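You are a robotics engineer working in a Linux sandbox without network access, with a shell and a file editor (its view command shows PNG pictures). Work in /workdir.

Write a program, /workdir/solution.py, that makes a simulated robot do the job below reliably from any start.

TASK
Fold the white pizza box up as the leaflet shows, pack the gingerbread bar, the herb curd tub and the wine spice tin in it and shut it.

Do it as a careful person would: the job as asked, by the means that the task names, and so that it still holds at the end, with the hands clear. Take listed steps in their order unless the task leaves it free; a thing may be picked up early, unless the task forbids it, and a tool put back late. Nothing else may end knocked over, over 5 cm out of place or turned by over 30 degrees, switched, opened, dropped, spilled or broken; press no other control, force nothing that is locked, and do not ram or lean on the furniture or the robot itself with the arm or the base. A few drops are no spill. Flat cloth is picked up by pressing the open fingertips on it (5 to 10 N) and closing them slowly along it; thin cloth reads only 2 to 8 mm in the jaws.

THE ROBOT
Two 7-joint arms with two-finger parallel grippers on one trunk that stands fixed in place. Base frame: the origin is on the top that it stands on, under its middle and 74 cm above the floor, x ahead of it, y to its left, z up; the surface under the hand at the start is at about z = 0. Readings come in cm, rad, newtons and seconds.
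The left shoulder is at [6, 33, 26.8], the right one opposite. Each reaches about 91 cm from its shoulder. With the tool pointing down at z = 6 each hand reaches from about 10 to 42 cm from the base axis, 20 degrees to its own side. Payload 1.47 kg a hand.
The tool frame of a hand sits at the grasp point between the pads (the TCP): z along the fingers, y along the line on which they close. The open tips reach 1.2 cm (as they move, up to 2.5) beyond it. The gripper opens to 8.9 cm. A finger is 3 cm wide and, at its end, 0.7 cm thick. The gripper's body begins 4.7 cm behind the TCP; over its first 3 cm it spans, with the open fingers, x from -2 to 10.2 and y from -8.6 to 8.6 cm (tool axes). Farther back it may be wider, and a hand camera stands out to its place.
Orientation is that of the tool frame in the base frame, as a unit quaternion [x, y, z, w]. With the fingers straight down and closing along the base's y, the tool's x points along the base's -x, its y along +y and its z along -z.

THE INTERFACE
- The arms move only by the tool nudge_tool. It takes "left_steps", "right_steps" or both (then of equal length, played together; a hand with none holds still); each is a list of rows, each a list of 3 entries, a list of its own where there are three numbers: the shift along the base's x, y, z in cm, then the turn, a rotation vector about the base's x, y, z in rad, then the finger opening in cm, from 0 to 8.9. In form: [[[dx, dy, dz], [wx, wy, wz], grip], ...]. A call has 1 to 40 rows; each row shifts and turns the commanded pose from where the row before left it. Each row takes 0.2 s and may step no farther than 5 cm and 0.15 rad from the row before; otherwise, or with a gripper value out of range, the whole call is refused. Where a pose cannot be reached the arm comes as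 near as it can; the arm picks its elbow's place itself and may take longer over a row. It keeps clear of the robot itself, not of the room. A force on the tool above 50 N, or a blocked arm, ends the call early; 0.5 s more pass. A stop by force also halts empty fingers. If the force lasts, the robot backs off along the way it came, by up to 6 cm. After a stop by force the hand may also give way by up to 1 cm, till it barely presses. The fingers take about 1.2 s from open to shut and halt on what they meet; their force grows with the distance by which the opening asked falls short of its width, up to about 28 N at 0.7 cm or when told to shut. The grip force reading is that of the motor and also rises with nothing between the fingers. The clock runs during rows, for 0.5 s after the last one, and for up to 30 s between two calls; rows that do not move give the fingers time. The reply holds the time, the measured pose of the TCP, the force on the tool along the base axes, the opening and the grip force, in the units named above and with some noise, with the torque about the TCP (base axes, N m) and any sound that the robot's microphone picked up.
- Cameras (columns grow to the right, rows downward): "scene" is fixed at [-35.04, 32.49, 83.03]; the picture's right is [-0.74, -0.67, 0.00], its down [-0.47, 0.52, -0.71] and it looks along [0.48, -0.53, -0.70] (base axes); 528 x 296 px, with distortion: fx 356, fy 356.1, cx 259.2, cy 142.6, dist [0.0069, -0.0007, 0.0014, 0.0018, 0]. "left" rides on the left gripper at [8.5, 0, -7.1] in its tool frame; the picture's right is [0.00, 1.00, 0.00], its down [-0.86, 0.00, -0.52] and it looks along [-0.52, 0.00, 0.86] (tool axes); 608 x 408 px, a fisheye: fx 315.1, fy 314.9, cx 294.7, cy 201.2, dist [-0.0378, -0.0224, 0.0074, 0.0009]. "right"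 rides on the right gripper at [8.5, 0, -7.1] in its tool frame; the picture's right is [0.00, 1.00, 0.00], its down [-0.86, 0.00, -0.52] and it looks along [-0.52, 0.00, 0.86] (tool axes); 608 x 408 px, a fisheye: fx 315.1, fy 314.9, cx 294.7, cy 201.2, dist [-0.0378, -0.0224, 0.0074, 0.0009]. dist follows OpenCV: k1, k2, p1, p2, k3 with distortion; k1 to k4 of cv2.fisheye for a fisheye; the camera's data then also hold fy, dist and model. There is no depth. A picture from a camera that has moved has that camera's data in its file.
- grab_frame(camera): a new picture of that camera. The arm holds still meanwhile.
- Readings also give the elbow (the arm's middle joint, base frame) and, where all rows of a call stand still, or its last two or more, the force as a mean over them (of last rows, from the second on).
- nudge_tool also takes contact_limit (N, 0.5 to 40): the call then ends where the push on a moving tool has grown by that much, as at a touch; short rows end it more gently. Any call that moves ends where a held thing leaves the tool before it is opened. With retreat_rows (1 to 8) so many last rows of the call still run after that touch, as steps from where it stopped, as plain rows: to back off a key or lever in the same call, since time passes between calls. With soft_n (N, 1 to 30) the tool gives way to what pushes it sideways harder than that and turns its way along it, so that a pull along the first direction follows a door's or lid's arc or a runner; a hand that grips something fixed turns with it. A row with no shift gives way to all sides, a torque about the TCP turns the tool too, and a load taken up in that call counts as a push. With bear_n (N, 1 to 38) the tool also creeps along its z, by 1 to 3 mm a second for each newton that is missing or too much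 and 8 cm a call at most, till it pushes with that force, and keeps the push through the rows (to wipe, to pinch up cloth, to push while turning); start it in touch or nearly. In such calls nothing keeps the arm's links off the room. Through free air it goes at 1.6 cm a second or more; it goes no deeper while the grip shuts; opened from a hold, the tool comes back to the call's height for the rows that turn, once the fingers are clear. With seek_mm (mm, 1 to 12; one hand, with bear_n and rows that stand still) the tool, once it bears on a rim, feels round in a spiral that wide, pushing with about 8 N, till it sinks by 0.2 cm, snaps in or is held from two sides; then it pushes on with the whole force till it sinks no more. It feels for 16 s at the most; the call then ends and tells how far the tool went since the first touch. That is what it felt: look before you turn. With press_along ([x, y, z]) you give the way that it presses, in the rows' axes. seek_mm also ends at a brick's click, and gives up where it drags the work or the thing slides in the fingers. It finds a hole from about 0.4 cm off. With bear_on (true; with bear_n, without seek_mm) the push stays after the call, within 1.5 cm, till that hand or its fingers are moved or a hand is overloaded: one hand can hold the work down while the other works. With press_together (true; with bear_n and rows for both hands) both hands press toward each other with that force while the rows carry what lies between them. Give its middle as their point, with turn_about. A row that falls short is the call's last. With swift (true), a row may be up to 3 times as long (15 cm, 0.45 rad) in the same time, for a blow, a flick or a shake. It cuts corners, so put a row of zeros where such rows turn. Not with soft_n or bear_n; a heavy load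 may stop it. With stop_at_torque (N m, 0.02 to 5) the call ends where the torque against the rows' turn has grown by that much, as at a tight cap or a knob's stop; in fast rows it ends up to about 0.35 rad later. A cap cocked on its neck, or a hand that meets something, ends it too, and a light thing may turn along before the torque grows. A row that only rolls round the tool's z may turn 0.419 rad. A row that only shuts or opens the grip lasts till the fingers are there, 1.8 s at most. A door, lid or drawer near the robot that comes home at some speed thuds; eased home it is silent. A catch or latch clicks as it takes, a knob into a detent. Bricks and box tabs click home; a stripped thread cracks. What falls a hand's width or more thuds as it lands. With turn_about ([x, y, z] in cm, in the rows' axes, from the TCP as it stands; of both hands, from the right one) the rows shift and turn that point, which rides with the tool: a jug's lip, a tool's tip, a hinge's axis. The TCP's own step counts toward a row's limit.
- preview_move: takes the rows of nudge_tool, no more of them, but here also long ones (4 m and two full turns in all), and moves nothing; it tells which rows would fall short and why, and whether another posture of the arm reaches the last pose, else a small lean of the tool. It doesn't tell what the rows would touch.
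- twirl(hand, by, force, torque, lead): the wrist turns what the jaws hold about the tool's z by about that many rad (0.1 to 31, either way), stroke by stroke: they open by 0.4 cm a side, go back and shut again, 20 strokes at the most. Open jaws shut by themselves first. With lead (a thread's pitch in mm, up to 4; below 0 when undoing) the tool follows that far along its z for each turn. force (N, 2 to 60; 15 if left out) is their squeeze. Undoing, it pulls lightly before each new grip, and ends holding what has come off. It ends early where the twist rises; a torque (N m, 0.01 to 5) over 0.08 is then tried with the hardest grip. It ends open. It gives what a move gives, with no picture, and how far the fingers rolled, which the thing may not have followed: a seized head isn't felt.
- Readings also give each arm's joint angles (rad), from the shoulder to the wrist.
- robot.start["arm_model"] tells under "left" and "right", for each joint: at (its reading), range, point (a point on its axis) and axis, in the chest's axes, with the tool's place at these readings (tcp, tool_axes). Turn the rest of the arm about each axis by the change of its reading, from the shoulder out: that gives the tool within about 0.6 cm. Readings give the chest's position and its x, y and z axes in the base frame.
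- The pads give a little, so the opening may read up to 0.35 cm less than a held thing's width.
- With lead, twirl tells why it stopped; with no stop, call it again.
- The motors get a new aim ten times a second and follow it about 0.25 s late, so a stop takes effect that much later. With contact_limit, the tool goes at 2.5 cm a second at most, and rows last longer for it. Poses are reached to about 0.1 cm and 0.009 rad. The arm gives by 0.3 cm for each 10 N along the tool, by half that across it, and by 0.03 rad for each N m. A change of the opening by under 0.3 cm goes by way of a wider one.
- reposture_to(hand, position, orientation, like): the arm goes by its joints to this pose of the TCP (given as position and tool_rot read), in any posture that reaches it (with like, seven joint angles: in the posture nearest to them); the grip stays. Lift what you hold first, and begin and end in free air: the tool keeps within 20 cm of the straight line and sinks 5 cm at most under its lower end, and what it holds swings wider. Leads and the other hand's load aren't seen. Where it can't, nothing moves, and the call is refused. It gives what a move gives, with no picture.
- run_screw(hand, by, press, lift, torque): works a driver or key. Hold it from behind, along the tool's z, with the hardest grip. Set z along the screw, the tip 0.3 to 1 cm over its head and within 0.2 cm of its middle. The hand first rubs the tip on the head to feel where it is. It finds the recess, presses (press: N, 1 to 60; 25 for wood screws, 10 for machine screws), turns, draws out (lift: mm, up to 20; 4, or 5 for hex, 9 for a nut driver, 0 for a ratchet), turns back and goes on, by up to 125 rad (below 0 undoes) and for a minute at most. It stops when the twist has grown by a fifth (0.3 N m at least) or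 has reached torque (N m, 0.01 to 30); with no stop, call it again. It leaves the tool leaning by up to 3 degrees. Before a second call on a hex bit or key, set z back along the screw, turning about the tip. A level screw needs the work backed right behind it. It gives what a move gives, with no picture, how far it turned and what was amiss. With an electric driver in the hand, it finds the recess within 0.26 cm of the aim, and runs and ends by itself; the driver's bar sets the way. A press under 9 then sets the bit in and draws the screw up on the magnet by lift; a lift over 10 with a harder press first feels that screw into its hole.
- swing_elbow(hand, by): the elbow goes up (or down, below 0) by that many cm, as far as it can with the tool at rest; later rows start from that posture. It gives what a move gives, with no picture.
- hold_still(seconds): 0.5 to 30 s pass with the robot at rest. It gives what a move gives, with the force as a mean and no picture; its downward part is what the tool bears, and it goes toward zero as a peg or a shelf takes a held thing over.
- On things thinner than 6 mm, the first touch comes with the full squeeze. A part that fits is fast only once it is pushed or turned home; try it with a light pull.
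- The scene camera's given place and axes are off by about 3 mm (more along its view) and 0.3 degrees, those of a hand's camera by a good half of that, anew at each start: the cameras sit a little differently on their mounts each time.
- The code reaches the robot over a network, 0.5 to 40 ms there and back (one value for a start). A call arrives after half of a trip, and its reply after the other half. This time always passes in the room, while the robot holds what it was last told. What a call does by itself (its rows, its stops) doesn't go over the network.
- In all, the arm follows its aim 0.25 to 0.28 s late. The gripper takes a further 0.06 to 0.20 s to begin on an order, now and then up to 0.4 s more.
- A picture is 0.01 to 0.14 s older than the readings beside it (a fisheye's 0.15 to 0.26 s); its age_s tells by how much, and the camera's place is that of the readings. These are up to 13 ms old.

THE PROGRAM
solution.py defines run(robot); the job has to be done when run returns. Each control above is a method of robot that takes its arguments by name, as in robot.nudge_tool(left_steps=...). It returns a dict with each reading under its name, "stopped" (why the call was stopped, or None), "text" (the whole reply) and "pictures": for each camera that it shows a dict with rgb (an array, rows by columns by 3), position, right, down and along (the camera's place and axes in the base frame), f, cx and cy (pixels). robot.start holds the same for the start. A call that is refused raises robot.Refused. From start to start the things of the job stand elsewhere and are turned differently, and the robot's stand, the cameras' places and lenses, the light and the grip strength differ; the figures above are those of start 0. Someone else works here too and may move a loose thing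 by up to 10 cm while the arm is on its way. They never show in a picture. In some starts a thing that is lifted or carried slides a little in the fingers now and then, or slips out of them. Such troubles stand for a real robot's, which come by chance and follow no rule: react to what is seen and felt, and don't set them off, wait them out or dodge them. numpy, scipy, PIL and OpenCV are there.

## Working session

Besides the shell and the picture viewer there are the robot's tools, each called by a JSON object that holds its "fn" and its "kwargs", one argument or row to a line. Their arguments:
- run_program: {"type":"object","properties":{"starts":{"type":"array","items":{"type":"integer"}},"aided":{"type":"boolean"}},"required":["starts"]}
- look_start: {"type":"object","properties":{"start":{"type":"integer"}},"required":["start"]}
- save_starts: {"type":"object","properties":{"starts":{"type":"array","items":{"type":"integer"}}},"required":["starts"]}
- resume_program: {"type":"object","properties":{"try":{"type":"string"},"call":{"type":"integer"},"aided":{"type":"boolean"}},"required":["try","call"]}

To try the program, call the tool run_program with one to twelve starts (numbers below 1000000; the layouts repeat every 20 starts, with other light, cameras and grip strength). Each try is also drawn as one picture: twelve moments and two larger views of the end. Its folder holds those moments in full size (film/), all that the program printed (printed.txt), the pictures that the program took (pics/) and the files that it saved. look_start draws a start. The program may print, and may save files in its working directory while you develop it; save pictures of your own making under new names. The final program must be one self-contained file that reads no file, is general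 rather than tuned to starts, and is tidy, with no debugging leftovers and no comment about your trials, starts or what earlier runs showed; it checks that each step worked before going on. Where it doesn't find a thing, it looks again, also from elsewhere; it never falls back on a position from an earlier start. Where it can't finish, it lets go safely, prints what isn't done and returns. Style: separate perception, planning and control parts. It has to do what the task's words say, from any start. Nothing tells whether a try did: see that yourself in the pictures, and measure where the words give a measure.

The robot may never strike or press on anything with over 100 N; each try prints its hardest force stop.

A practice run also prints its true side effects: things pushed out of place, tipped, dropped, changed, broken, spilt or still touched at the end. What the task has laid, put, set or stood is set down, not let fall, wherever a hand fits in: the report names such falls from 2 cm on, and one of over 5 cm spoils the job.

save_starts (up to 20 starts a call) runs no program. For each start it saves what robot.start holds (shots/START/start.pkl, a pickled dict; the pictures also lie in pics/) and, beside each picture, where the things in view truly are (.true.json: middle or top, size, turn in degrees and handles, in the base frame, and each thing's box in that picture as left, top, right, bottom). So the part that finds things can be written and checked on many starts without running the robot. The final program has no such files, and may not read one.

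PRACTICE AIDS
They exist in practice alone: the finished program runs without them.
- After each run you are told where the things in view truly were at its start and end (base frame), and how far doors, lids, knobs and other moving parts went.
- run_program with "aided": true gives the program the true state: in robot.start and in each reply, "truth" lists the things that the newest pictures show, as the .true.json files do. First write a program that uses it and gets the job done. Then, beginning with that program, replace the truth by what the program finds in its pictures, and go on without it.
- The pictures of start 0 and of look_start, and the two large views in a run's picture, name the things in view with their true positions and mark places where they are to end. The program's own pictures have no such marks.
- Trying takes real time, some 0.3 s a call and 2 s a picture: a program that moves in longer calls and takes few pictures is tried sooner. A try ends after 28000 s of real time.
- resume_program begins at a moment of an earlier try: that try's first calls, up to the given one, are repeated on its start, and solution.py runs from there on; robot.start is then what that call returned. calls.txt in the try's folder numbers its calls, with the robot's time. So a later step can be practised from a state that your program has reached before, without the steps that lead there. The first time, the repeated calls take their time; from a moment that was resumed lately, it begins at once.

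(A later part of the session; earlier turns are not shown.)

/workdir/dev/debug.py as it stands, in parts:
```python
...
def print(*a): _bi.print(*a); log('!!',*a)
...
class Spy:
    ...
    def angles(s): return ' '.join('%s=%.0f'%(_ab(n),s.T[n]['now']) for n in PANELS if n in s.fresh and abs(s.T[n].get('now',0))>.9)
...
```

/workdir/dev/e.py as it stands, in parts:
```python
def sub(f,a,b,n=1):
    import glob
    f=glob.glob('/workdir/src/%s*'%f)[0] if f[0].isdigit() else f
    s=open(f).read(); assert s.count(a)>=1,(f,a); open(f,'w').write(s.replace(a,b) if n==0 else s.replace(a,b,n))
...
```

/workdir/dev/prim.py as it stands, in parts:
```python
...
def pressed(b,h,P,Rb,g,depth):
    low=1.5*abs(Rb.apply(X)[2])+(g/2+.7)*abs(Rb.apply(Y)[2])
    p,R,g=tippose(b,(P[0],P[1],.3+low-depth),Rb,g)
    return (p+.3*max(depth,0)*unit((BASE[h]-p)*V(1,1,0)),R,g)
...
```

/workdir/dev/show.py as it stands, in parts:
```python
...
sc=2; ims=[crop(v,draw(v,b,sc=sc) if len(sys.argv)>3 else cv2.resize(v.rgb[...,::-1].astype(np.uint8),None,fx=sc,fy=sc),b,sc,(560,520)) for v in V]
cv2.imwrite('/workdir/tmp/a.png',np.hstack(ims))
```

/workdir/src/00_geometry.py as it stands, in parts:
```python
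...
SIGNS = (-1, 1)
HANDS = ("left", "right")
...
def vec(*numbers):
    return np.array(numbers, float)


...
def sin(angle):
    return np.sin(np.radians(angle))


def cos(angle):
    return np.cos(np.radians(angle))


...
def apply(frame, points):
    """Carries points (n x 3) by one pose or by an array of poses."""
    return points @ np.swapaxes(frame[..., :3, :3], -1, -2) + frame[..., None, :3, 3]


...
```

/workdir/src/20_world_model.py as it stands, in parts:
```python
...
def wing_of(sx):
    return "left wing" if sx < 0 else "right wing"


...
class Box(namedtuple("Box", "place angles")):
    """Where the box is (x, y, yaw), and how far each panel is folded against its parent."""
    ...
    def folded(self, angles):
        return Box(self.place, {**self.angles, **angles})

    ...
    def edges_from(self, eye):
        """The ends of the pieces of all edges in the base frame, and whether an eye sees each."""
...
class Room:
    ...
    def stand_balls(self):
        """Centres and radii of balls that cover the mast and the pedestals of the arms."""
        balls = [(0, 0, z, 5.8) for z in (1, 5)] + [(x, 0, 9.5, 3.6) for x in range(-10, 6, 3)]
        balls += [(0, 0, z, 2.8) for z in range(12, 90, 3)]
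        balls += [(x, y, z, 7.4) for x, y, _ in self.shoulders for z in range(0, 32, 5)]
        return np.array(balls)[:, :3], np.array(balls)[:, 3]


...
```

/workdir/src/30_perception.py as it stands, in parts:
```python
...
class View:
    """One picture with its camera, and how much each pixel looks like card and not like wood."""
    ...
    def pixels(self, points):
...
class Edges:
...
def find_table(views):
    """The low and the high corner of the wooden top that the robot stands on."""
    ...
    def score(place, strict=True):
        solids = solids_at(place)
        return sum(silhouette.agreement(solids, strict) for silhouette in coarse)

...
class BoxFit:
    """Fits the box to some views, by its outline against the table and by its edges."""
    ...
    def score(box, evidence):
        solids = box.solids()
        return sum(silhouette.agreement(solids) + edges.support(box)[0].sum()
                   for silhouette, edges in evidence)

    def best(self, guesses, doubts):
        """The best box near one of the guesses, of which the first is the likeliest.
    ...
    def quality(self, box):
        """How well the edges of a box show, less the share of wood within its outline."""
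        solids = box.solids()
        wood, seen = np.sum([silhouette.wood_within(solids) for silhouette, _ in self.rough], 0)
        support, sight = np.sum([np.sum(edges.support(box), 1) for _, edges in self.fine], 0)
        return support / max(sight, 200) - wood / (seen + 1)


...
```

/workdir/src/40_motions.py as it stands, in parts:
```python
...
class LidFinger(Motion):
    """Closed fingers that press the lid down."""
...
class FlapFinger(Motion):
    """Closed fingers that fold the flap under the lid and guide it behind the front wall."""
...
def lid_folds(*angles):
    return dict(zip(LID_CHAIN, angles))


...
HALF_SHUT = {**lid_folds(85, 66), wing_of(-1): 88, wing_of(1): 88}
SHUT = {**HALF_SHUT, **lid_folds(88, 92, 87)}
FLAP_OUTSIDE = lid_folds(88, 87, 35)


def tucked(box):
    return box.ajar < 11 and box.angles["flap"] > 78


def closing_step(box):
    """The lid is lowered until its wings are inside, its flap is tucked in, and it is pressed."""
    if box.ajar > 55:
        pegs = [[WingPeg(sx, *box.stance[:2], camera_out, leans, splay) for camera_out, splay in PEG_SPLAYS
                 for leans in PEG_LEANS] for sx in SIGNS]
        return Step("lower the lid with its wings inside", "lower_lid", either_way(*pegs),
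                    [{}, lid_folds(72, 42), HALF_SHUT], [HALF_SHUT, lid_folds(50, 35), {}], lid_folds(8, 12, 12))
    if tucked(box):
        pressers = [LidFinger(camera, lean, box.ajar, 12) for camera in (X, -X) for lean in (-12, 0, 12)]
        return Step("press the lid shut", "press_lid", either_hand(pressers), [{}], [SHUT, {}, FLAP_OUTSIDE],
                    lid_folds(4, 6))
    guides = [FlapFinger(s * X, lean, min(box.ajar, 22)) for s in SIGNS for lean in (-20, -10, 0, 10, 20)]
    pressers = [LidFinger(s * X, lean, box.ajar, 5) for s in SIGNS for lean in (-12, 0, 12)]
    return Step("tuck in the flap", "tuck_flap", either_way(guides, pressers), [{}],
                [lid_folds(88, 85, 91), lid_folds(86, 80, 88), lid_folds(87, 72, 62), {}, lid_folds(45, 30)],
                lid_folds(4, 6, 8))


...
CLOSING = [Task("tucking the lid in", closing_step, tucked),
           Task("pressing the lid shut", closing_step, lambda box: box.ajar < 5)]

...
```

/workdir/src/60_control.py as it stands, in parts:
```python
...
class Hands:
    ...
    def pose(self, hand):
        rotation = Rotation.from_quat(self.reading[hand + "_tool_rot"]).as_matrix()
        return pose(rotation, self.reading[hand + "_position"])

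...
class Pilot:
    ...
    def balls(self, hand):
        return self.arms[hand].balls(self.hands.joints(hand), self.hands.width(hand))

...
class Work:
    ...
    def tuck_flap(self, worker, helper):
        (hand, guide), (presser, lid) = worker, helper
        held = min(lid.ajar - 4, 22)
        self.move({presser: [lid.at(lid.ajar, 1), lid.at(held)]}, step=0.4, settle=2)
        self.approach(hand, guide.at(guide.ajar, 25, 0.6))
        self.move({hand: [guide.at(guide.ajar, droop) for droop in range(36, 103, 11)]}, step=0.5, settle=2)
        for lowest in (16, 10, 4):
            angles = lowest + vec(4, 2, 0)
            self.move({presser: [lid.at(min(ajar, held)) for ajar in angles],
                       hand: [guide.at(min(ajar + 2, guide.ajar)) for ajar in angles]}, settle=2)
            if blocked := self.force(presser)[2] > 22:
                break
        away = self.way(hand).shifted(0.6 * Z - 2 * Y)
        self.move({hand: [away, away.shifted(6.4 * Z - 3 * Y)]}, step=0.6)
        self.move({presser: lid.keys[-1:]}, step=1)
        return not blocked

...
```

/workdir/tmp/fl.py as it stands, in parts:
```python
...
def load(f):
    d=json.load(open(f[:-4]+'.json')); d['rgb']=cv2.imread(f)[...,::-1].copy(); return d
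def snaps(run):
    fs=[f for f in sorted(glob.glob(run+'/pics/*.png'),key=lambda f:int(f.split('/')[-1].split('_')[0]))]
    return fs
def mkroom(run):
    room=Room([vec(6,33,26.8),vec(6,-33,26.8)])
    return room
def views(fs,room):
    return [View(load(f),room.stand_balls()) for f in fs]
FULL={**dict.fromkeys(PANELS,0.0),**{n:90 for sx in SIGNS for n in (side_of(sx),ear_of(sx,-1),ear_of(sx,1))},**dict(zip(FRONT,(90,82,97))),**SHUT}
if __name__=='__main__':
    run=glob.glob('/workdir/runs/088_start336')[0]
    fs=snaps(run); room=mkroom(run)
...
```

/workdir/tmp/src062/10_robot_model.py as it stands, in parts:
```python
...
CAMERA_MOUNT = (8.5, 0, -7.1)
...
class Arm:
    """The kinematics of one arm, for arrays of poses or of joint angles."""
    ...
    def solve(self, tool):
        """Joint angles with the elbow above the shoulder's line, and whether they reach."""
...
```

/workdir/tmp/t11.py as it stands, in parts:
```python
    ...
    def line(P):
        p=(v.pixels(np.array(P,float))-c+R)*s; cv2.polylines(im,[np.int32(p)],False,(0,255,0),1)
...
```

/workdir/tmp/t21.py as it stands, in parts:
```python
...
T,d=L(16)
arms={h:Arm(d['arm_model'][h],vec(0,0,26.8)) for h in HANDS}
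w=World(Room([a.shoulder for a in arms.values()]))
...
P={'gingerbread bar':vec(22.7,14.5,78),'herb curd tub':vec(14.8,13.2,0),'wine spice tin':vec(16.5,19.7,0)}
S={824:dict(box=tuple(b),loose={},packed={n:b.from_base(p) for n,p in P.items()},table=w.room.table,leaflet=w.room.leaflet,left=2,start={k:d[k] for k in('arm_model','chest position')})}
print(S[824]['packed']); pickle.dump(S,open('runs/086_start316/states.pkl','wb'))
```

```bash
cd /workdir && cat > tmp/fl2.py <<'EOF'
exec(open('/workdir/tmp/fl.py').read().split("if __name__")[0])
import pickle
d0=pickle.load(open('/workdir/shots/16/start.pkl','rb'))
ARMS={h:Arm(d0['arm_model'][h],vec(0,0,26.8)) for h in HANDS}
M=np.array([[0,1,0],[-.857,0,-.515],[-.515,0,.857]])
def tool_of(p):
    R=np.array([p['right'],p['down'],p['along']]).T@M
    u,_,v=np.linalg.svd(R); R=u@v
    return pose(R,np.array(p['position'])-R@CAMERA_MOUNT)
def mviews(fs,room):
    ps=[load(f) for f in fs]
    parts=[ARMS[h].balls(ARMS[h].solve(tool_of(p))[0],0.0) for h,p in zip(HANDS,ps)]+[room.stand_balls()]
    c,r=(np.concatenate(x) for x in zip(*parts))
    return [View(p,(c,r+0.4)) for p in ps]
def show(vs,boxes,out='/workdir/tmp/a.png'):
    ims=[]
    for v in vs:
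        im=np.uint8(v.rgb[...,::-1]*np.where(v.open,1,.6)[...,None]).copy()
        for b,col in zip(boxes,((0,255,0),(255,0,0))):
            e,seen=b.edges_from(v.eye); px=v.pixels(e)
            for a,c in zip(px[0][seen],px[1][seen]): cv2.line(im,tuple(np.int32(a*16)),tuple(np.int32(c*16)),col,1,cv2.LINE_AA,4)
        ims.append(cv2.resize(im,(608,408)))
    return np.hstack(ims)
if __name__=='__main__':
    run=glob.glob('/workdir/runs/088_start336')[0]
    fs=snaps(run); room=mkroom(run)
    room.table=find_table(views(fs[:3],room)); room.leaflet=vec(43.6,-0.1,0)
    rows=[]
    for sel in (fs[-9:-6],fs[-3:]):
        vs=mviews(sel,room)
        box=Box(vec(17,14.7,247),FULL)
        fit=BoxFit(vs,room,[box],[])
        for fl in (35,45,60,75,87):
            b=fit.best([box.folded({'flap':fl,'lid':89})],{})
            print(fl,b.place,round(fit.score(b,fit.fine),1),[round(fit.score(b,[e]),1) for e in fit.fine])
        for outs,d in (([lid_folds(88, 85, 91), lid_folds(86, 80, 88), lid_folds(87, 72, 62), lid_folds(45, 30)],lid_folds(4,6,8)),([SHUT,lid_folds(88,85,91),FLAP_OUTSIDE],lid_folds(4,6))):
            b=fit.best([box.folded(o) for o in outs],d); print('fit',b.place,np.array(b.stance),fit.quality(b))
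        rows.append(show(vs,[b]))
    cv2.imwrite('/workdir/tmp/a.png',np.vstack(rows))
EOF
time python3 tmp/fl2.py
```

```text
35 [ 17.2  14.6 247.2] 709.9 [np.float64(157.5), np.float64(393.9), np.float64(158.5)]
45 [ 17.2  14.6 247.2] 698.7 [np.float64(157.5), np.float64(386.0), np.float64(155.1)]
60 [ 17.2  14.6 247.2] 686.2 [np.float64(157.5), np.float64(380.7), np.float64(147.9)]
75 [ 17.2  14.6 247.5] 681.2 [np.float64(157.6), np.float64(380.3), np.float64(143.3)]
87 [ 17.2  14.6 247.5] 681.2 [np.float64(157.6), np.float64(380.2), np.float64(143.4)]
fit [ 17.2  14.6 247. ] [87.5 91.  28. ] 0.33238448599409987
fit [ 17.2  14.7 246.8] [87.5 90.8 35. ] 0.32430318797468544
35 [ 17.2  14.6 247.8] 709.5 [np.float64(157.8), np.float64(393.2), np.float64(158.5)]
45 [ 17.2  14.6 247.5] 699.3 [np.float64(157.8), np.float64(386.5), np.float64(155.0)]
60 [ 17.2  14.6 247.5] 686.3 [np.float64(157.8), np.float64(380.9), np.float64(147.6)]
75 [ 17.2  14.6 247.5] 681.3 [np.float64(157.8), np.float64(381.0), np.float64(142.6)]
87 [ 17.2  14.6 247.5] 681.3 [np.float64(157.8), np.float64(380.9), np.float64(142.7)]
fit [ 17.2  14.7 246.8] [87.5 91.5 29. ] 0.3301944638965928
fit [ 17.1  14.6 246.5] [87.  90.5 35. ] 0.32874638561405206
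real	0m12.688s
user	0m12.576s
sys	0m0.125s
```

View /workdir/tmp/a.png

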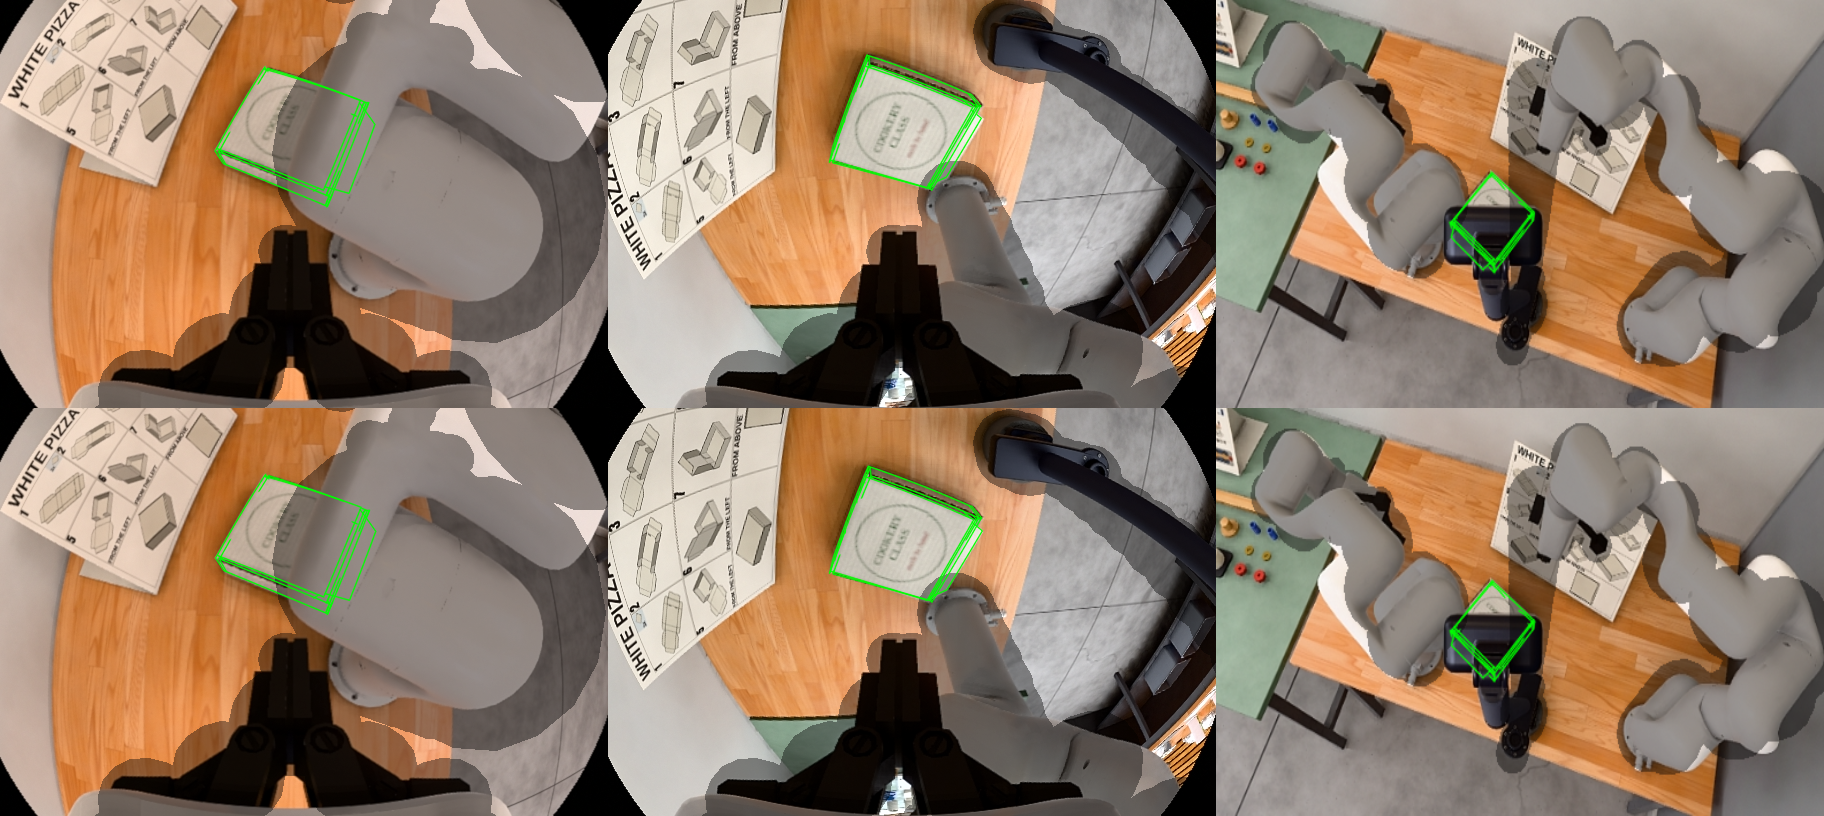

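```bash
cd /workdir && cat > tmp/fl3.py <<'EOF'
exec(open('/workdir/tmp/fl2.py').read().split("if __name__=='__main__':\n    run=")[0])
run=glob.glob('/workdir/runs/088_start336')[0]
fs=snaps(run); room=mkroom(run)
room.table=find_table(views(fs[:3],room)); room.leaflet=vec(43.6,-0.1,0)
rows=[]
box=Box(vec(17,14.7,247),FULL)
for sel in (fs[-15:-12],fs[-12:-9]):
    vs=mviews(sel,room)
    fit=BoxFit(vs,room,[box.folded(HALF_SHUT)],[])
    b=fit.best([box.folded({**HALF_SHUT,'flap':f,'lid':l}) for f in (30,58) for l in (60,72)],lid_folds(8,12,12)); print('fit',b.place,np.array(b.stance),b.ajar,fit.quality(b))
    rows.append(show(vs,[b]))
    for f in sel[:2]:
        T=np.linalg.inv(b.frame)@tool_of(load(f)); print(f[-14:],'tip',apply(T,vec(0,0,2.44)[None]),'z',T[:3,2]*10,'x',T[:3,0]*10)
for aj in (15,18,22):
    g=FlapFinger(X,0,aj); print(aj,apply(g.keys[0].pose,vec(0,0,2.44)[None]),apply(g.keys[1].pose,vec(0,0,2.44)[None]))
for aj in (15,20,25,30,35,40):
    g=LidFinger(X,0,aj,5); print(aj,apply(g.keys[0].pose,vec(0,0,2.44)[None]))
cv2.imwrite('/workdir/tmp/a.png',np.vstack(rows))
EOF
time python3 tmp/fl3.py; sed -n '/^def closing_lid_point/,/^class /p;/^def finger_corner/,/^def /p' src/40_motions.py; sed -n '/    def approach/,/    def /p;/    def move/,/    def /p' src/60_control.py
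```

```text
fit [ 17.1  14.5 246.5] [93.  61.  52.8] 26.0 0.31971379779977493
s/950_left.png tip [[-16.3  -3.4  35.5]] z [ 5.2  0.1 -8.5] x [ 3.  -9.4  1.7]
/951_right.png tip [[ 8.  11.2 34.2]] z [-2.1 -4.3 -8.8] x [ 4.8 -8.3  2.8]
fit [ 17.4  14.6 247.8] [96. 53. 58.] 31.0 0.22290628136865656
s/956_left.png tip [[ -0.3 -10.6  10.3]] z [-3.3  3.4 -8.8] x [ 9.4  0.4 -3.4]
/957_right.png tip [[ 0.2  4.9 10.4]] z [-0.  -2.  -9.8] x [-10.    0.2  -0. ]
15 [[  0.  -11.6  11.8]] [[ 0. -7.  6.]]
18 [[  0.  -11.4  12.6]] [[ 0.  -6.8  6.9]]
22 [[  0.  -11.   13.7]] [[ 0.  -6.4  7.9]]
15 [[ 0.   6.  10.9]]
20 [[ 0.   6.5 11.2]]
25 [[ 0.   7.1 11.4]]
30 [[ 0.   7.7 11.6]]
35 [[ 0.   8.3 11.8]]
40 [[ 0.   8.9 11.8]]
def finger_corner(point, rotation, toward):
    """The way that puts on a point the wide edge of the closed fingers that faces a direction."""
    return tip_at(point, rotation, along=FINGER_THICKNESS * np.sign(rotation[:, 1] @ toward))


class Press(Motion):
    """Closed fingers that hold a flat panel down."""

    def __init__(self, x, y, camera, lean=0 * Z, cost=0.0, height=0.0):
        rotation = down(camera, lean)
        lowest = PAD_HALF_WIDTH * abs(rotation[2, 0]) + FINGER_THICKNESS * abs(rotation[2, 1])
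        self.contact = tip_at(vec(x, y, height + CARD + lowest), rotation)
        self.keys = [self.contact.backed(8), self.contact]
        self.cost = cost + length(lean) / 40


class PadStroke(Motion):
    """The pad of the outer finger at a panel's free edge, in the plane across a hinge."""

    def __init__(self, hinge, outward, camera):
        self.hinge, self.outward = hinge, outward
        self.rotation = down(camera, 6 * outward)

    def at(self, out, up, grip):
        along = np.sign(self.rotation[:, 1] @ self.outward) * grip / 2
        return tip_at(self.hinge + out * self.outward + up * Z, self.rotation, grip, along=along)


class Peel(PadStroke):
    """Pushes on the edge of a flat panel and lifts it by friction, which breaks its crease.

    The arc lists the angles that the edge goes through, with the slack that it is given there.
    """

    def __init__(self, hinge, outward, camera, reach, grip, push, arc, touches):
        super().__init__(hinge, outward, camera)
        self.reach, self.grip, self.push, self.arc, self.touches = reach, grip, push, arc, touches
        self.start = reach + 0.9
        self.keys = [self.at(self.start, 8, grip), self.at(self.start, 0, grip),
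                     self.lift(reach - 1, 0)[-1], self.at(self.start, 8, grip)]

    def lift(self, out, up):
        return [self.at((out + slack) * cos(angle), up + (out + slack) * sin(angle), self.grip)
                for angle, slack in self.arc]

    def leave(self):
        return [self.at(self.reach - 0.9, 3.8, self.grip), self.at(self.start, 3.6, self.grip)]


def side_peel(sx, y, camera):
def closing_lid_point(ajar, along, outward=0.0):
    """A point along the lid, and off it, as it stands ajar by an angle on the upright back wall."""
    return vec(0, 8.85, 4.95) + along * slope(180 - ajar) + outward * slope(90 - ajar)


class LidFinger(Motion):
    def move(self, paths, step=3.0, settle=0, **options):
        """Leads one hand or both through lists of ways, in rows of at most step cm."""
        rows = self._rows(paths, step, settle)
        for _ in range(4):
            rows = self._play(rows, options)
            if not rows:
                return
        raise Trouble("a move was stopped again and again")

    def touch(self, hand, way, force):
    def move(self, paths, step=3.0, settle=0, **options):
        frame = self.world.box.frame
        self.hands.move({hand: [way.carried(frame) for way in path] for hand, path in paths.items()},
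                        step, settle, **options)

    def force(self, hand):
    def approach(self, hand, way):
        self.move({hand: [way]}, step=0.5, contact_limit=10)

    def withdraw(self, *roles):
real	0m7.964s
user	0m7.932s
sys	0m0.110s
```

View /workdir/tmp/a.png

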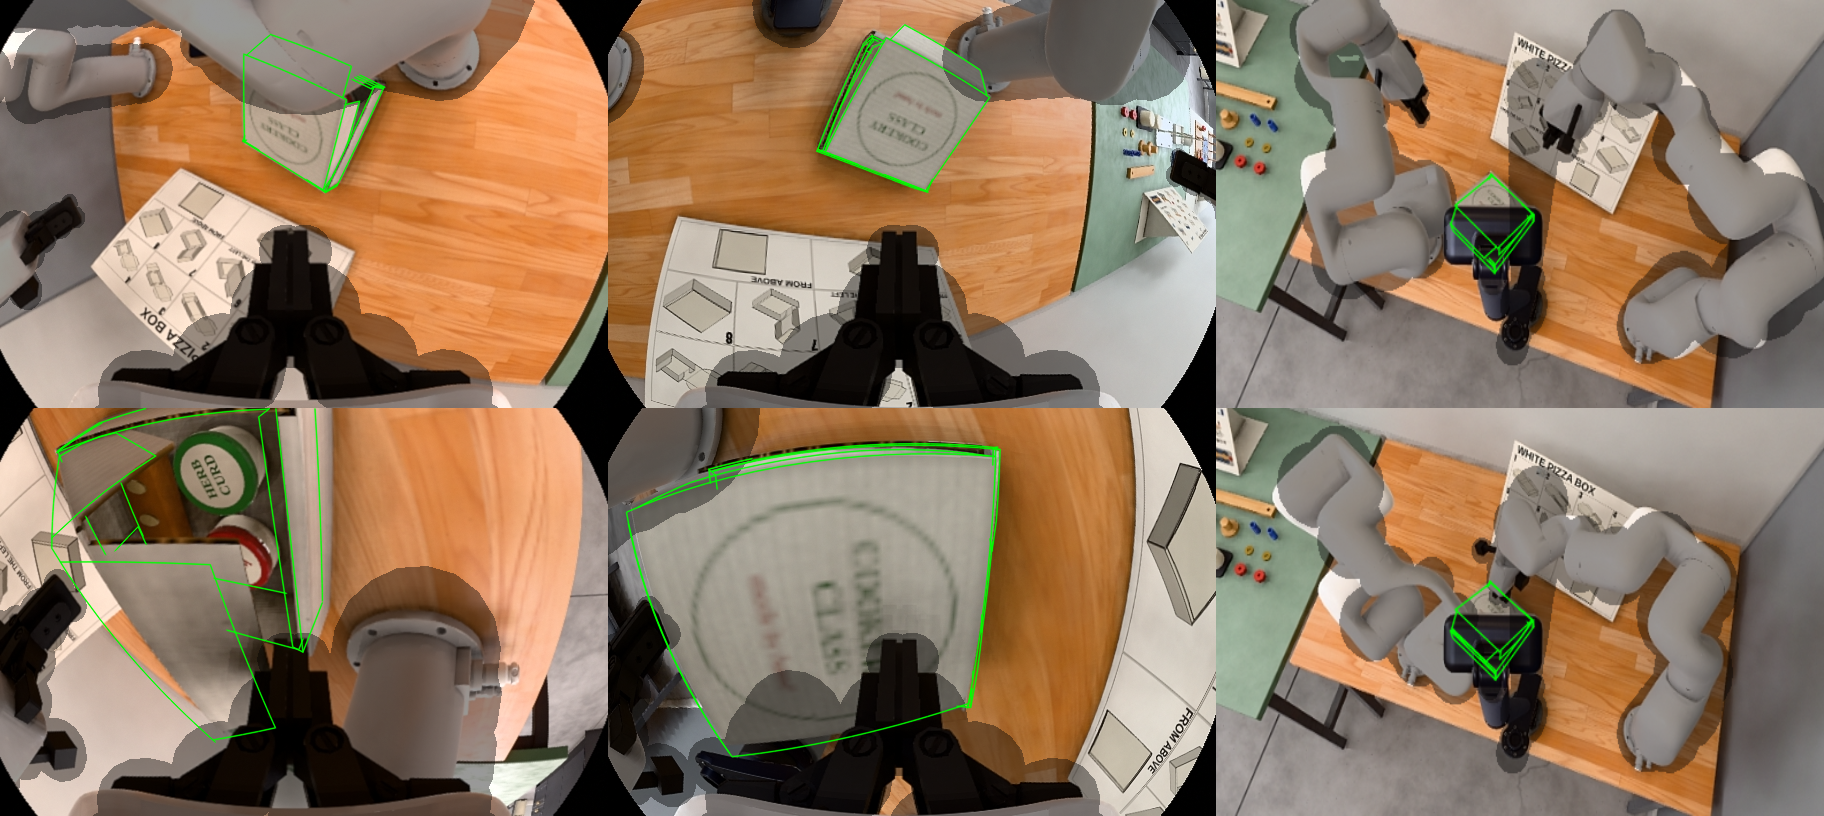

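```bash
cd /workdir && cat > tmp/fl4.py <<'EOF'
exec(open('/workdir/tmp/fl2.py').read().split("if __name__=='__main__':\n    run=")[0])
tiles=[]
for run in sorted(glob.glob('/workdir/runs/088_*')+glob.glob('/workdir/runs/086_*')):
    if '316' in run: continue
    fs=snaps(run); room=mkroom(run)
    room.table=find_table(views(fs[:3],room))
    try:
        sel=fs[-3:]; vs=mviews(sel,room)
        # where both hand cameras look
        hits=[]
        for v in vs[:2]:
            T=tool_of(v.camera); ray=T[:3,:3]@vec(-sin(18),0,cos(18)); hits.append(v.eye+ray*(v.eye[2]-3)/-ray[2])
        c=np.mean(hits,0)
        box=Box(vec(c[0],c[1],0),FULL)
        fit=BoxFit(vs,room,[Box(vec(c[0]+a,c[1]+b,0),FULL) for a in (-5,5) for b in (-5,5)],[])
        cand=sorted(((fit.score(Box(vec(c[0]+a,c[1]+b,y),FULL),fit.rough),a,b,y) for a in (-3,0,3) for b in (-3,0,3) for y in range(0,90,10)),reverse=True)[:2]
        b0=fit.best([Box(vec(c[0]+a,c[1]+b,y),FULL) for _,a,b,y in cand],{})
        bs=[fit.best([Box(b0.place+k*90*Z,FULL)],{}) for k in range(4)]
        out=[]
        for b in bs:
            s=fit.best([b],lid_folds(4,6)); o=fit.best([b.folded(FLAP_OUTSIDE)],lid_folds(4,6))
            out.append((round(fit.score(s,fit.fine)),round(fit.score(o,fit.fine)-fit.score(s,fit.fine))))
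        print(run[-12:],b0.place,out,flush=True)
    except Exception as e: print(run,e)
EOF
time timeout 400 python3 tmp/fl4.py
```

```text
086_start302 [26.6 14.4  2. ] [(960, -44), (853, 23), (966, -34), (915, -89)]
086_start303 [26.  -0.1 -3. ] [(809, -68), (754, -18), (812, -14), (748, -1)]
086_start306 [26.   0.7 -1.2] [(1156, -29), (1096, -4), (1193, -57), (1096, -16)]
086_start307 [33.8  9.9 77. ] [(1083, 3), (1167, -52), (1084, -34), (1144, -58)]
086_start308 [25.4 19.9 88.5] [(1113, 0), (1030, -78), (1144, -38), (1048, -110)]
086_start310 [33.8 24.   0. ] [(981, -31), (964, -11), (1007, -37), (956, 0)]
086_start312 [ 27.3  -1.2 -10.2] [(1041, -46), (962, 0), (1033, -33), (983, -50)]
086_start314 [22.2 11.  -7.5] [(1051, -89), (961, 0), (1042, -22), (965, -43)]
086_start315 [33.  23.7 84.8] [(981, -28), (856, 1), (1005, -42), (892, -34)]
086_start317 [24.4  5.9  2. ] [(1094, -57), (1019, -27), (1089, -24), (1004, 7)]
086_start319 [34.1 19.6 16.8] [(1091, -89), (1161, -29), (1094, -99), (1213, -78)]
088_start320 [26.8 -0.2  5. ] [(779, -50), (718, 9), (791, -13), (723, 4)]
088_start321 [28.4  2.5 -1. ] [(1110, -51), (1070, -32), (1123, -43), (1050, -5)]
088_start324 [33.2  7.2 15.5] [(966, -81), (1029, -30), (955, -72), (1087, -52)]
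088_start325 [33.8 19.4 15.2] [(1108, -103), (1145, -32), (1086, -92), (1190, -50)]
088_start329 [31.8 22.2 27. ] [(1144, -85), (1179, -24), (1135, -95), (1238, -63)]
088_start331 [26.5  0.7  2.5] [(859, -30), (806, 3), (862, -28), (804, -1)]
088_start333 [24.6 11.  -0.5] [(1125, -26), (1080, 28), (1172, -49), (1076, -4)]
088_start335 [33.9 26.4 -3. ] [(1140, -48), (1052, -17), (1145, -7), (1059, -18)]
088_start336 [17.6 14.6 66.2] [(667, 26), (653, -20), (669, 28), (634, -37)]
088_start338 [22.2  5.7 -0.8] [(1100, -50), (1038, -11), (1113, -24), (1006, -2)]
088_start356 [23.2  6.8  0.5] [(1078, -31), (1037, -27), (1127, -30), (1030, -34)]
088_start376 [21.9 17.   5. ] [(855, -46), (807, -6), (862, -29), (819, -72)]
real	2m15.685s
user	2m14.787s
sys	0m0.386s
```

```bash
cd /workdir && cat dev/e.py; sed -n '/^class Step/,/^class \|^def /p' src/40_motions.py; for r in runs/07[3489]_*; do f=$r/all.txt; [ -f $f ] && echo $r $(grep -c . $f); done | head -5; grep -n -i "tuck" runs/078_start200/all.txt | head; cat dev/debug.py | head -70
```

```text
def sub(f,a,b,n=1):
    import glob
    f=glob.glob('/workdir/src/%s*'%f)[0] if f[0].isdigit() else f
    s=open(f).read(); assert s.count(a)>=1,(f,a); open(f,'w').write(s.replace(a,b) if n==0 else s.replace(a,b,n))
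def between(f,a,b,new):
    """replace from the start of a up to (not including) b"""
    import glob
    f=glob.glob('/workdir/src/%s*'%f)[0] if f[0].isdigit() else f
    s=open(f).read(); i=s.index(a); j=s.index(b,i+1) if b else len(s); open(f,'w').write(s[:i]+new+s[j:])
class Step(namedtuple("Step", "name action casts shapes outcomes doubts lifted", defaults=[()])):
    """One thing to do to the box.

    A cast is one choice of (hand, motion) pairs that does it, by the action of that name. Shapes
    are folds that the box goes through, outcomes those it may be left in (the wanted one first),
    and doubts the spreads of the angles that are measured afterwards. Lifted are the panels that
    the step needs to stand a little off the table.
    """

    def after_a_miss(self, box):
        """A slight lift hardly shows from above, so panels that the fingers have missed count as flat."""
        slight = sum(box.angles[name] for name in self.lifted) < 40
        return box.folded(dict.fromkeys(self.lifted, 0)) if slight else box


def either_way(workers, helpers):
runs/074_start104 252
runs/074_start107 323
runs/074_start113 266
runs/074_start115 417
runs/074_start117 277


# ---------------------------------------------------------------- DEBUG TAIL
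import pickle as _pk, time as _time, builtins as _bi, traceback as _tb, base64 as _b64
np.set_printoptions(precision=1,suppress=True,linewidth=220)
_log=open('log.txt','w'); _all=open('all.txt','w'); _states={}
def log(*a):
    _bi.print('#%d'%SPY.n,*a,file=_log,flush=True); _bi.print('>>>',*a,file=_all,flush=True)
def print(*a): _bi.print(*a); log('!!',*a)
def _ab(n): return ''.join(w[0] for w in n.split()).upper()+('d' if n=='lid' else '')
class Spy:
    def __init__(s,robot):
        s.r=robot; s.n=N0; s.T={}; s.fresh=[]; s.start=dict(robot.start); s.Refused=robot.Refused; s.job=None; s.grabs=0; s.still=set(); s.note(robot.start)
    def note(s,r):
        if 'truth' in r:
            s.fresh=[]
            for t in r['truth']:
                n=t['name'].replace('white pizza box ','').replace('white pizza box','box').replace('lid wing','wing').replace('lid flap','flap')
                if n=='leaflet' and n in s.T and length(np.subtract(t['centre'],s.T[n]['centre']))>.15: log('LEAFLET',t['centre'])
                s.T[n]=t; s.fresh.append(n)
    def angles(s): return ' '.join('%s=%.0f'%(_ab(n),s.T[n]['now']) for n in PANELS if n in s.fresh and abs(s.T[n].get('now',0))>.9)
    def place(s,n='box'): return vec(*s.T[n]['centre'][:2],s.T[n]['yaw'])
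    def __getattr__(s,name):
        def call(**k):
            try: r=getattr(s.r,name)(**k)
            except s.Refused as e:
                s.n+=COUNT_REFUSED; log('REFUSED',name,str(e)[:160]); raise
            s.n+=1; o=''
            if name=='grab_frame': s.grabs+=1; r['pictures'][k['camera']]['grab']=s.grabs
            elif name!='hold_still': s.still=set()
            s.note(r); s.still|=set(s.fresh)
            if name!='grab_frame':
                box=s.job.world.box; F=box.frame if box is not None else np.eye(4)
                for h in HANDS:
                    if h+'_steps' in k or k.get('hand')==h or length(np.array(r[h+'_ft_force']))>3:
                        P=np.linalg.inv(F)@pose(Rotation.from_quat(r[h+'_tool_rot']).as_matrix(),r[h+'_position']); w=r[h+'_width']
                        o+=' %s(%.2f %.2f %.2f) w%.2f F(%.0f %.0f %.0f)'%(h[0].upper(),*(P[:3,3]+P[:3,2]*finger_length(w)),w,*(np.array(r[h+'_ft_force'])@F[:3,:3]))
                        if name=='reposture_to': o+=' q'+str(np.array(r[h+'_joint angles']))
                extra=[l for l in r['text'].split('\n') if not re.match(r'(left|right|time_s|chest)[_ :]',l)]
                if 'box' in s.T and box is not None:
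                    d=s.place()-box.place; o+=' d(%.1f %.1f %.0f)'%(*(d@F[:3,:3])[:2],wrap(d[2]))
                _bi.print('#%d %.0f %s%s'%(s.n,r['time_s'],name[:3],o),s.angles() if name=='nudge_tool' else '',' '.join(extra)[:150],file=_all,flush=True)
                if r['stopped'] and 'contact_limit' not in k: log('STOP',str(r['stopped'])[:110])
            return r
        return call
def _wrap(cls,name):
    def deco(f):
        old=getattr(cls,name); setattr(cls,name,lambda self,*a,**k:f(old,self,*a,**k))
    return deco
def _snapshot(job):
    w=job.world
    _states[SPY.n]=dict(box=tuple(w.box),loose={g.name:p for g,p in w.loose.items()},packed={g.name:p for g,p in w.packed.items()},table=w.room.table,leaflet=w.room.leaflet,
        left=len(job.tasks),start={k:SPY.start[k] for k in('arm_model','chest position')})
    _pk.dump(_states,open('states.pkl','wb'))
class _Enough(BaseException): pass
@_wrap(Job,'attempt')
def _(old,self,step,later):
    _snapshot(self)
    if UNTIL and UNTIL in step.name: raise _Enough
    log('==',step.name,'t%.0f'%self.hands.reading['time_s']); r=old(self,step,later)
    if not r: log('NOT felt right')
    return r
@_wrap(Job,'pack')
def _(old,self,good):
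    _snapshot(self)
    if UNTIL=='pack': raise _Enough
    log('== pack',good.name); old(self,good); log('  at',self.world.packed[good])
@_wrap(Stager,'plan')
def _(old,self,step,later,may,*a):
    p=old(self,step,later,may,*a)grep: runs/078_start200/all.txt: No such file or directory
```

```bash
cd /workdir && grep -h -B2 "== tuck" runs/07[0-4]_*/log.txt | grep -v "^--" | cut -c1-230 | head -40
cat > tmp/ed.py <<'EOF'
exec(open('dev/e.py').read())
sub('40','''FLAP_OUTSIDE = lid_folds(88, 87, 35)
''','''FLAP_OUTSIDE = lid_folds(88, 87, 35)
TUCKING_AJAR = 22
''')
sub('40','''    return box.ajar < 11 and box.angles["flap"] > 78
''','''    return box.ajar < 11 and box.angles["flap"] > 78


def shut(box):
    return tucked(box) and box.ajar < 5
''')
sub('40','''    """The lid is lowered until its wings are inside, its flap is tucked in, and it is pressed."""''',
'''    """The lid is lowered until its wings are inside, its flap is tucked in, and it is pressed.

    However low the lid seems to stand, it is left high enough for the flap to swing over the front wall.
    """''')
sub('40','''    guides = [FlapFinger(s * X, lean, min(box.ajar, 22)) for s in SIGNS for lean in (-20, -10, 0, 10, 20)]
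    pressers = [LidFinger(s * X, lean, box.ajar, 5) for s in SIGNS for lean in (-12, 0, 12)]
''','''    guides = [FlapFinger(s * X, lean, TUCKING_AJAR) for s in SIGNS for lean in (-20, -10, 0, 10, 20)]
    pressers = [LidFinger(s * X, lean, max(box.ajar, TUCKING_AJAR + 2), 5) for s in SIGNS for lean in (-12, 0, 12)]
''')
sub('40','''                [lid_folds(88, 85, 91), lid_folds(86, 80, 88), lid_folds(87, 72, 62), {}, lid_folds(45, 30)],
                lid_folds(4, 6, 8))''','''                [lid_folds(88, 85, 91), lid_folds(86, 80, 88), lid_folds(87, 72, 62), {}, lid_folds(45, 30),
                 FLAP_OUTSIDE], lid_folds(4, 6, 8))''')
sub('40','''closing_step, lambda box: box.ajar < 5)]''','''closing_step, shut)]''')
sub('60','held = min(lid.ajar - 4, 22)','held = min(lid.ajar - 4, guide.ajar)')
EOF
python3 tmp/ed.py && grep -n "\bshut\b" src/*.py | grep -v '"""' | head -20
```

```text
#647 == lower the lid with its wings inside t1159
#668   saw [ 33.5  22.9 198.8] moved [-0.6  3.   2.8] BW=87(85) Ld=60(63) F=57(59)
#668 == tuck in the flap t1192
#850 == lower the lid with its wings inside t1500
#873   saw [ 28.8   7.5 306.2] moved [-1.3 -0.5  5.8] BW=86(84) Ld=64(67) F=58(57)
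#873 == tuck in the flap t1530
#663   cast L:WingPeg R:WingPeg c7.6 
#684   saw [ 30.5  10.6 296.8] moved [-1.6 -1.4 -3. ] BW=86(85) Ld=62(64) F=56(58) RFE=80(90)
#684 == tuck in the flap t1204
#691   saw [ 33.5  27.9 284.8]
#712   saw [ 31.3  26.8 280.2] moved [-2.2 -1.1 -4.5] BW=89(87) Ld=46(49) F=56(58)
#712 == tuck in the flap t1290
#617   saw [ 28.2  -4.3 164.5] IW=113(97)
#639   saw [ 29.8  -1.1 164.8] moved [1.6 3.2 0.2] IW=113(97) BW=86(86) Ld=59(60) F=57(57)
#639 == tuck in the flap t1138
#648   cast R:WingPeg L:WingPeg c5.2 
#669   saw [ 22.6   7.  182. ] moved [0.6 3.2 1.5] BW=85(84) Ld=62(64) F=60(56)
#669 == tuck in the flap t1198
#608 == lower the lid with its wings inside t1074
#631   saw [ 23.9   6.2 177. ] moved [ 0.3  2.6 -3.5] BW=87(85) Ld=62(65) F=55(58)
#631 == tuck in the flap t1112
#619   cast L:WingPeg R:WingPeg c8.2 
#641   saw [ 22.1   7.2 180.5] moved [0.4 3.2 0.2] BW=89(90) Ld=58(58) F=56(58)
#641 == tuck in the flap t1111
#619 == lower the lid with its wings inside t1038
#640   saw [ 26.8   2.5 181. ] moved [0.8 2.8 1. ] BW=85(84) Ld=62(62) F=54(57)
#640 == tuck in the flap t1070
#650   saw [ 25.8  -0.1 180.2]
#672   saw [ 26.1   2.5 178.8] moved [ 0.3  2.6 -1.5] BW=87(86) Ld=62(63) F=55(57)
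#672 == tuck in the flap t1163
#720   saw [ 25.9  -3.9 165.5]
#741   saw [ 27.2  -0.8 168. ] moved [1.3 3.1 2.5] BW=88(90) Ld=62(60) F=48(56)
#741 == tuck in the flap t1276
#639 == lower the lid with its wings inside t1129
#660   saw [ 26.3  14.6 181. ] moved [0.4 2.8 0.8] err [ 0.2 -0.3  0. ] BW=88(90) Ld=59(56) F=52(58)
#660 == tuck in the flap t1164
#680   saw [ 26.3  14.6 181.8] BW=88(89) Ld=89(85) F=66(93)
#680 == tuck in the flap t1202
#700   saw [ 26.3  14.6 181.8] BW=88(90) Ld=89(89) F=66(91)
#700 == tuck in the flap t1238
src/20_world_model.py:121:        The front wall in its slots holds the sides, and a steep flap under a shut lid is inside.
src/40_motions.py:522:def shut(box):
src/40_motions.py:538:        return Step("press the lid shut", "press_lid", either_hand(pressers), [{}], [SHUT, {}, FLAP_OUTSIDE],
src/40_motions.py:578:           Task("pressing the lid shut", closing_step, shut)]
```

```bash
cd /workdir && cat > tmp/fl5.py <<'EOF'
exec(open('/workdir/tmp/fl2.py').read().split("if __name__=='__main__':\n    run=")[0])
run=glob.glob('/workdir/runs/088_start336')[0]
fs=snaps(run); room=mkroom(run)
room.table=find_table(views(fs[:3],room)); room.leaflet=vec(43.6,-0.1,0)
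OPEN={**FULL,**lid_folds(31,16,58),wing_of(1):64,wing_of(-1):64}
vs=mviews(fs[-21:-18],room); print(fs[-21:-18])
g=[Box(vec(17+a,14.7+b,247),OPEN) for a,b in ((0,0),(-3,1),(3,-1),(0,-3),(0,3))]
fit=BoxFit(vs,room,g,[]); pre=fit.best(g,lid_folds(8,8,15)); print('pre',pre.place,np.array(pre.stance),fit.quality(pre))
rows=[show(vs,[pre])]
vs=mviews(fs[-15:-12],room)
for d in (0*X,.3*X,.3*Y,-.3*X,-.3*Y,Z,-Z):
    g=[Box(pre.place+d,pre.angles).folded(o) for o in (HALF_SHUT,lid_folds(50,35),{})]
    fit=BoxFit(vs,room,g,[]); b=fit.best(g,lid_folds(8,12,12)); print('fit',b.place,np.array(b.stance),round(b.ajar),round(fit.score(b,fit.fine)),round(fit.quality(b),2),end=' | ')
    c=fit.best([Box(b.place,x.angles) for x in g],lid_folds(8,12,12)); print('refit',c.place,np.array(c.stance),round(c.ajar),round(fit.score(c,fit.fine)))
    if not d.any(): rows.append(show(vs,[b,c]))
cv2.imwrite('/workdir/tmp/a.png',np.vstack(rows))
EOF
time python3 tmp/fl5.py
```

```text
['/workdir/runs/088_start336/pics/929_left.png', '/workdir/runs/088_start336/pics/930_right.png', '/workdir/runs/088_start336/pics/931_scene.png']
pre [ 19.4  14.1 250.5] [37.  -6.   0.5] 0.1788576845496265
fit [ 21.2  12.7 231. ] [40. -1.  3.] 141 821 -0.24 | refit [ 21.3  12.7 231. ] [42.  -2.   1.8] 140 822
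fit [ 21.3  12.5 232.5] [39. -1.  3.] 142 815 -0.23 | refit [ 21.1  12.7 231.5] [41.  -2.2  2. ] 141 817
fit [ 21.2  12.7 231.5] [39.   1.   2.2] 140 815 -0.24 | refit [ 21.4  12.7 231. ] [41.   0.5  1.8] 138 815
fit [ 21.5  12.5 230.8] [43. -2.  0.] 139 825 -0.24 | refit [ 21.4  12.5 232.5] [37.   1.8  5.5] 141 823
fit [ 21.4  12.6 231. ] [37.   2.   2.5] 141 825 -0.24 | refit [ 21.4  12.6 231. ] [37.   2.   4.2] 141 826
fit [ 21.2  12.8 231. ] [42.  -2.   1.8] 140 811 -0.24 | refit [ 21.2  12.8 232. ] [41. -2.  3.] 141 810
fit [ 21.4  12.5 230.8] [40.   1.   3.8] 139 829 -0.24 | refit [ 21.3  12.7 230.8] [41.  -2.5  2.2] 142 829
real	0m46.593s
user	0m46.385s
sys	0m0.259s
```

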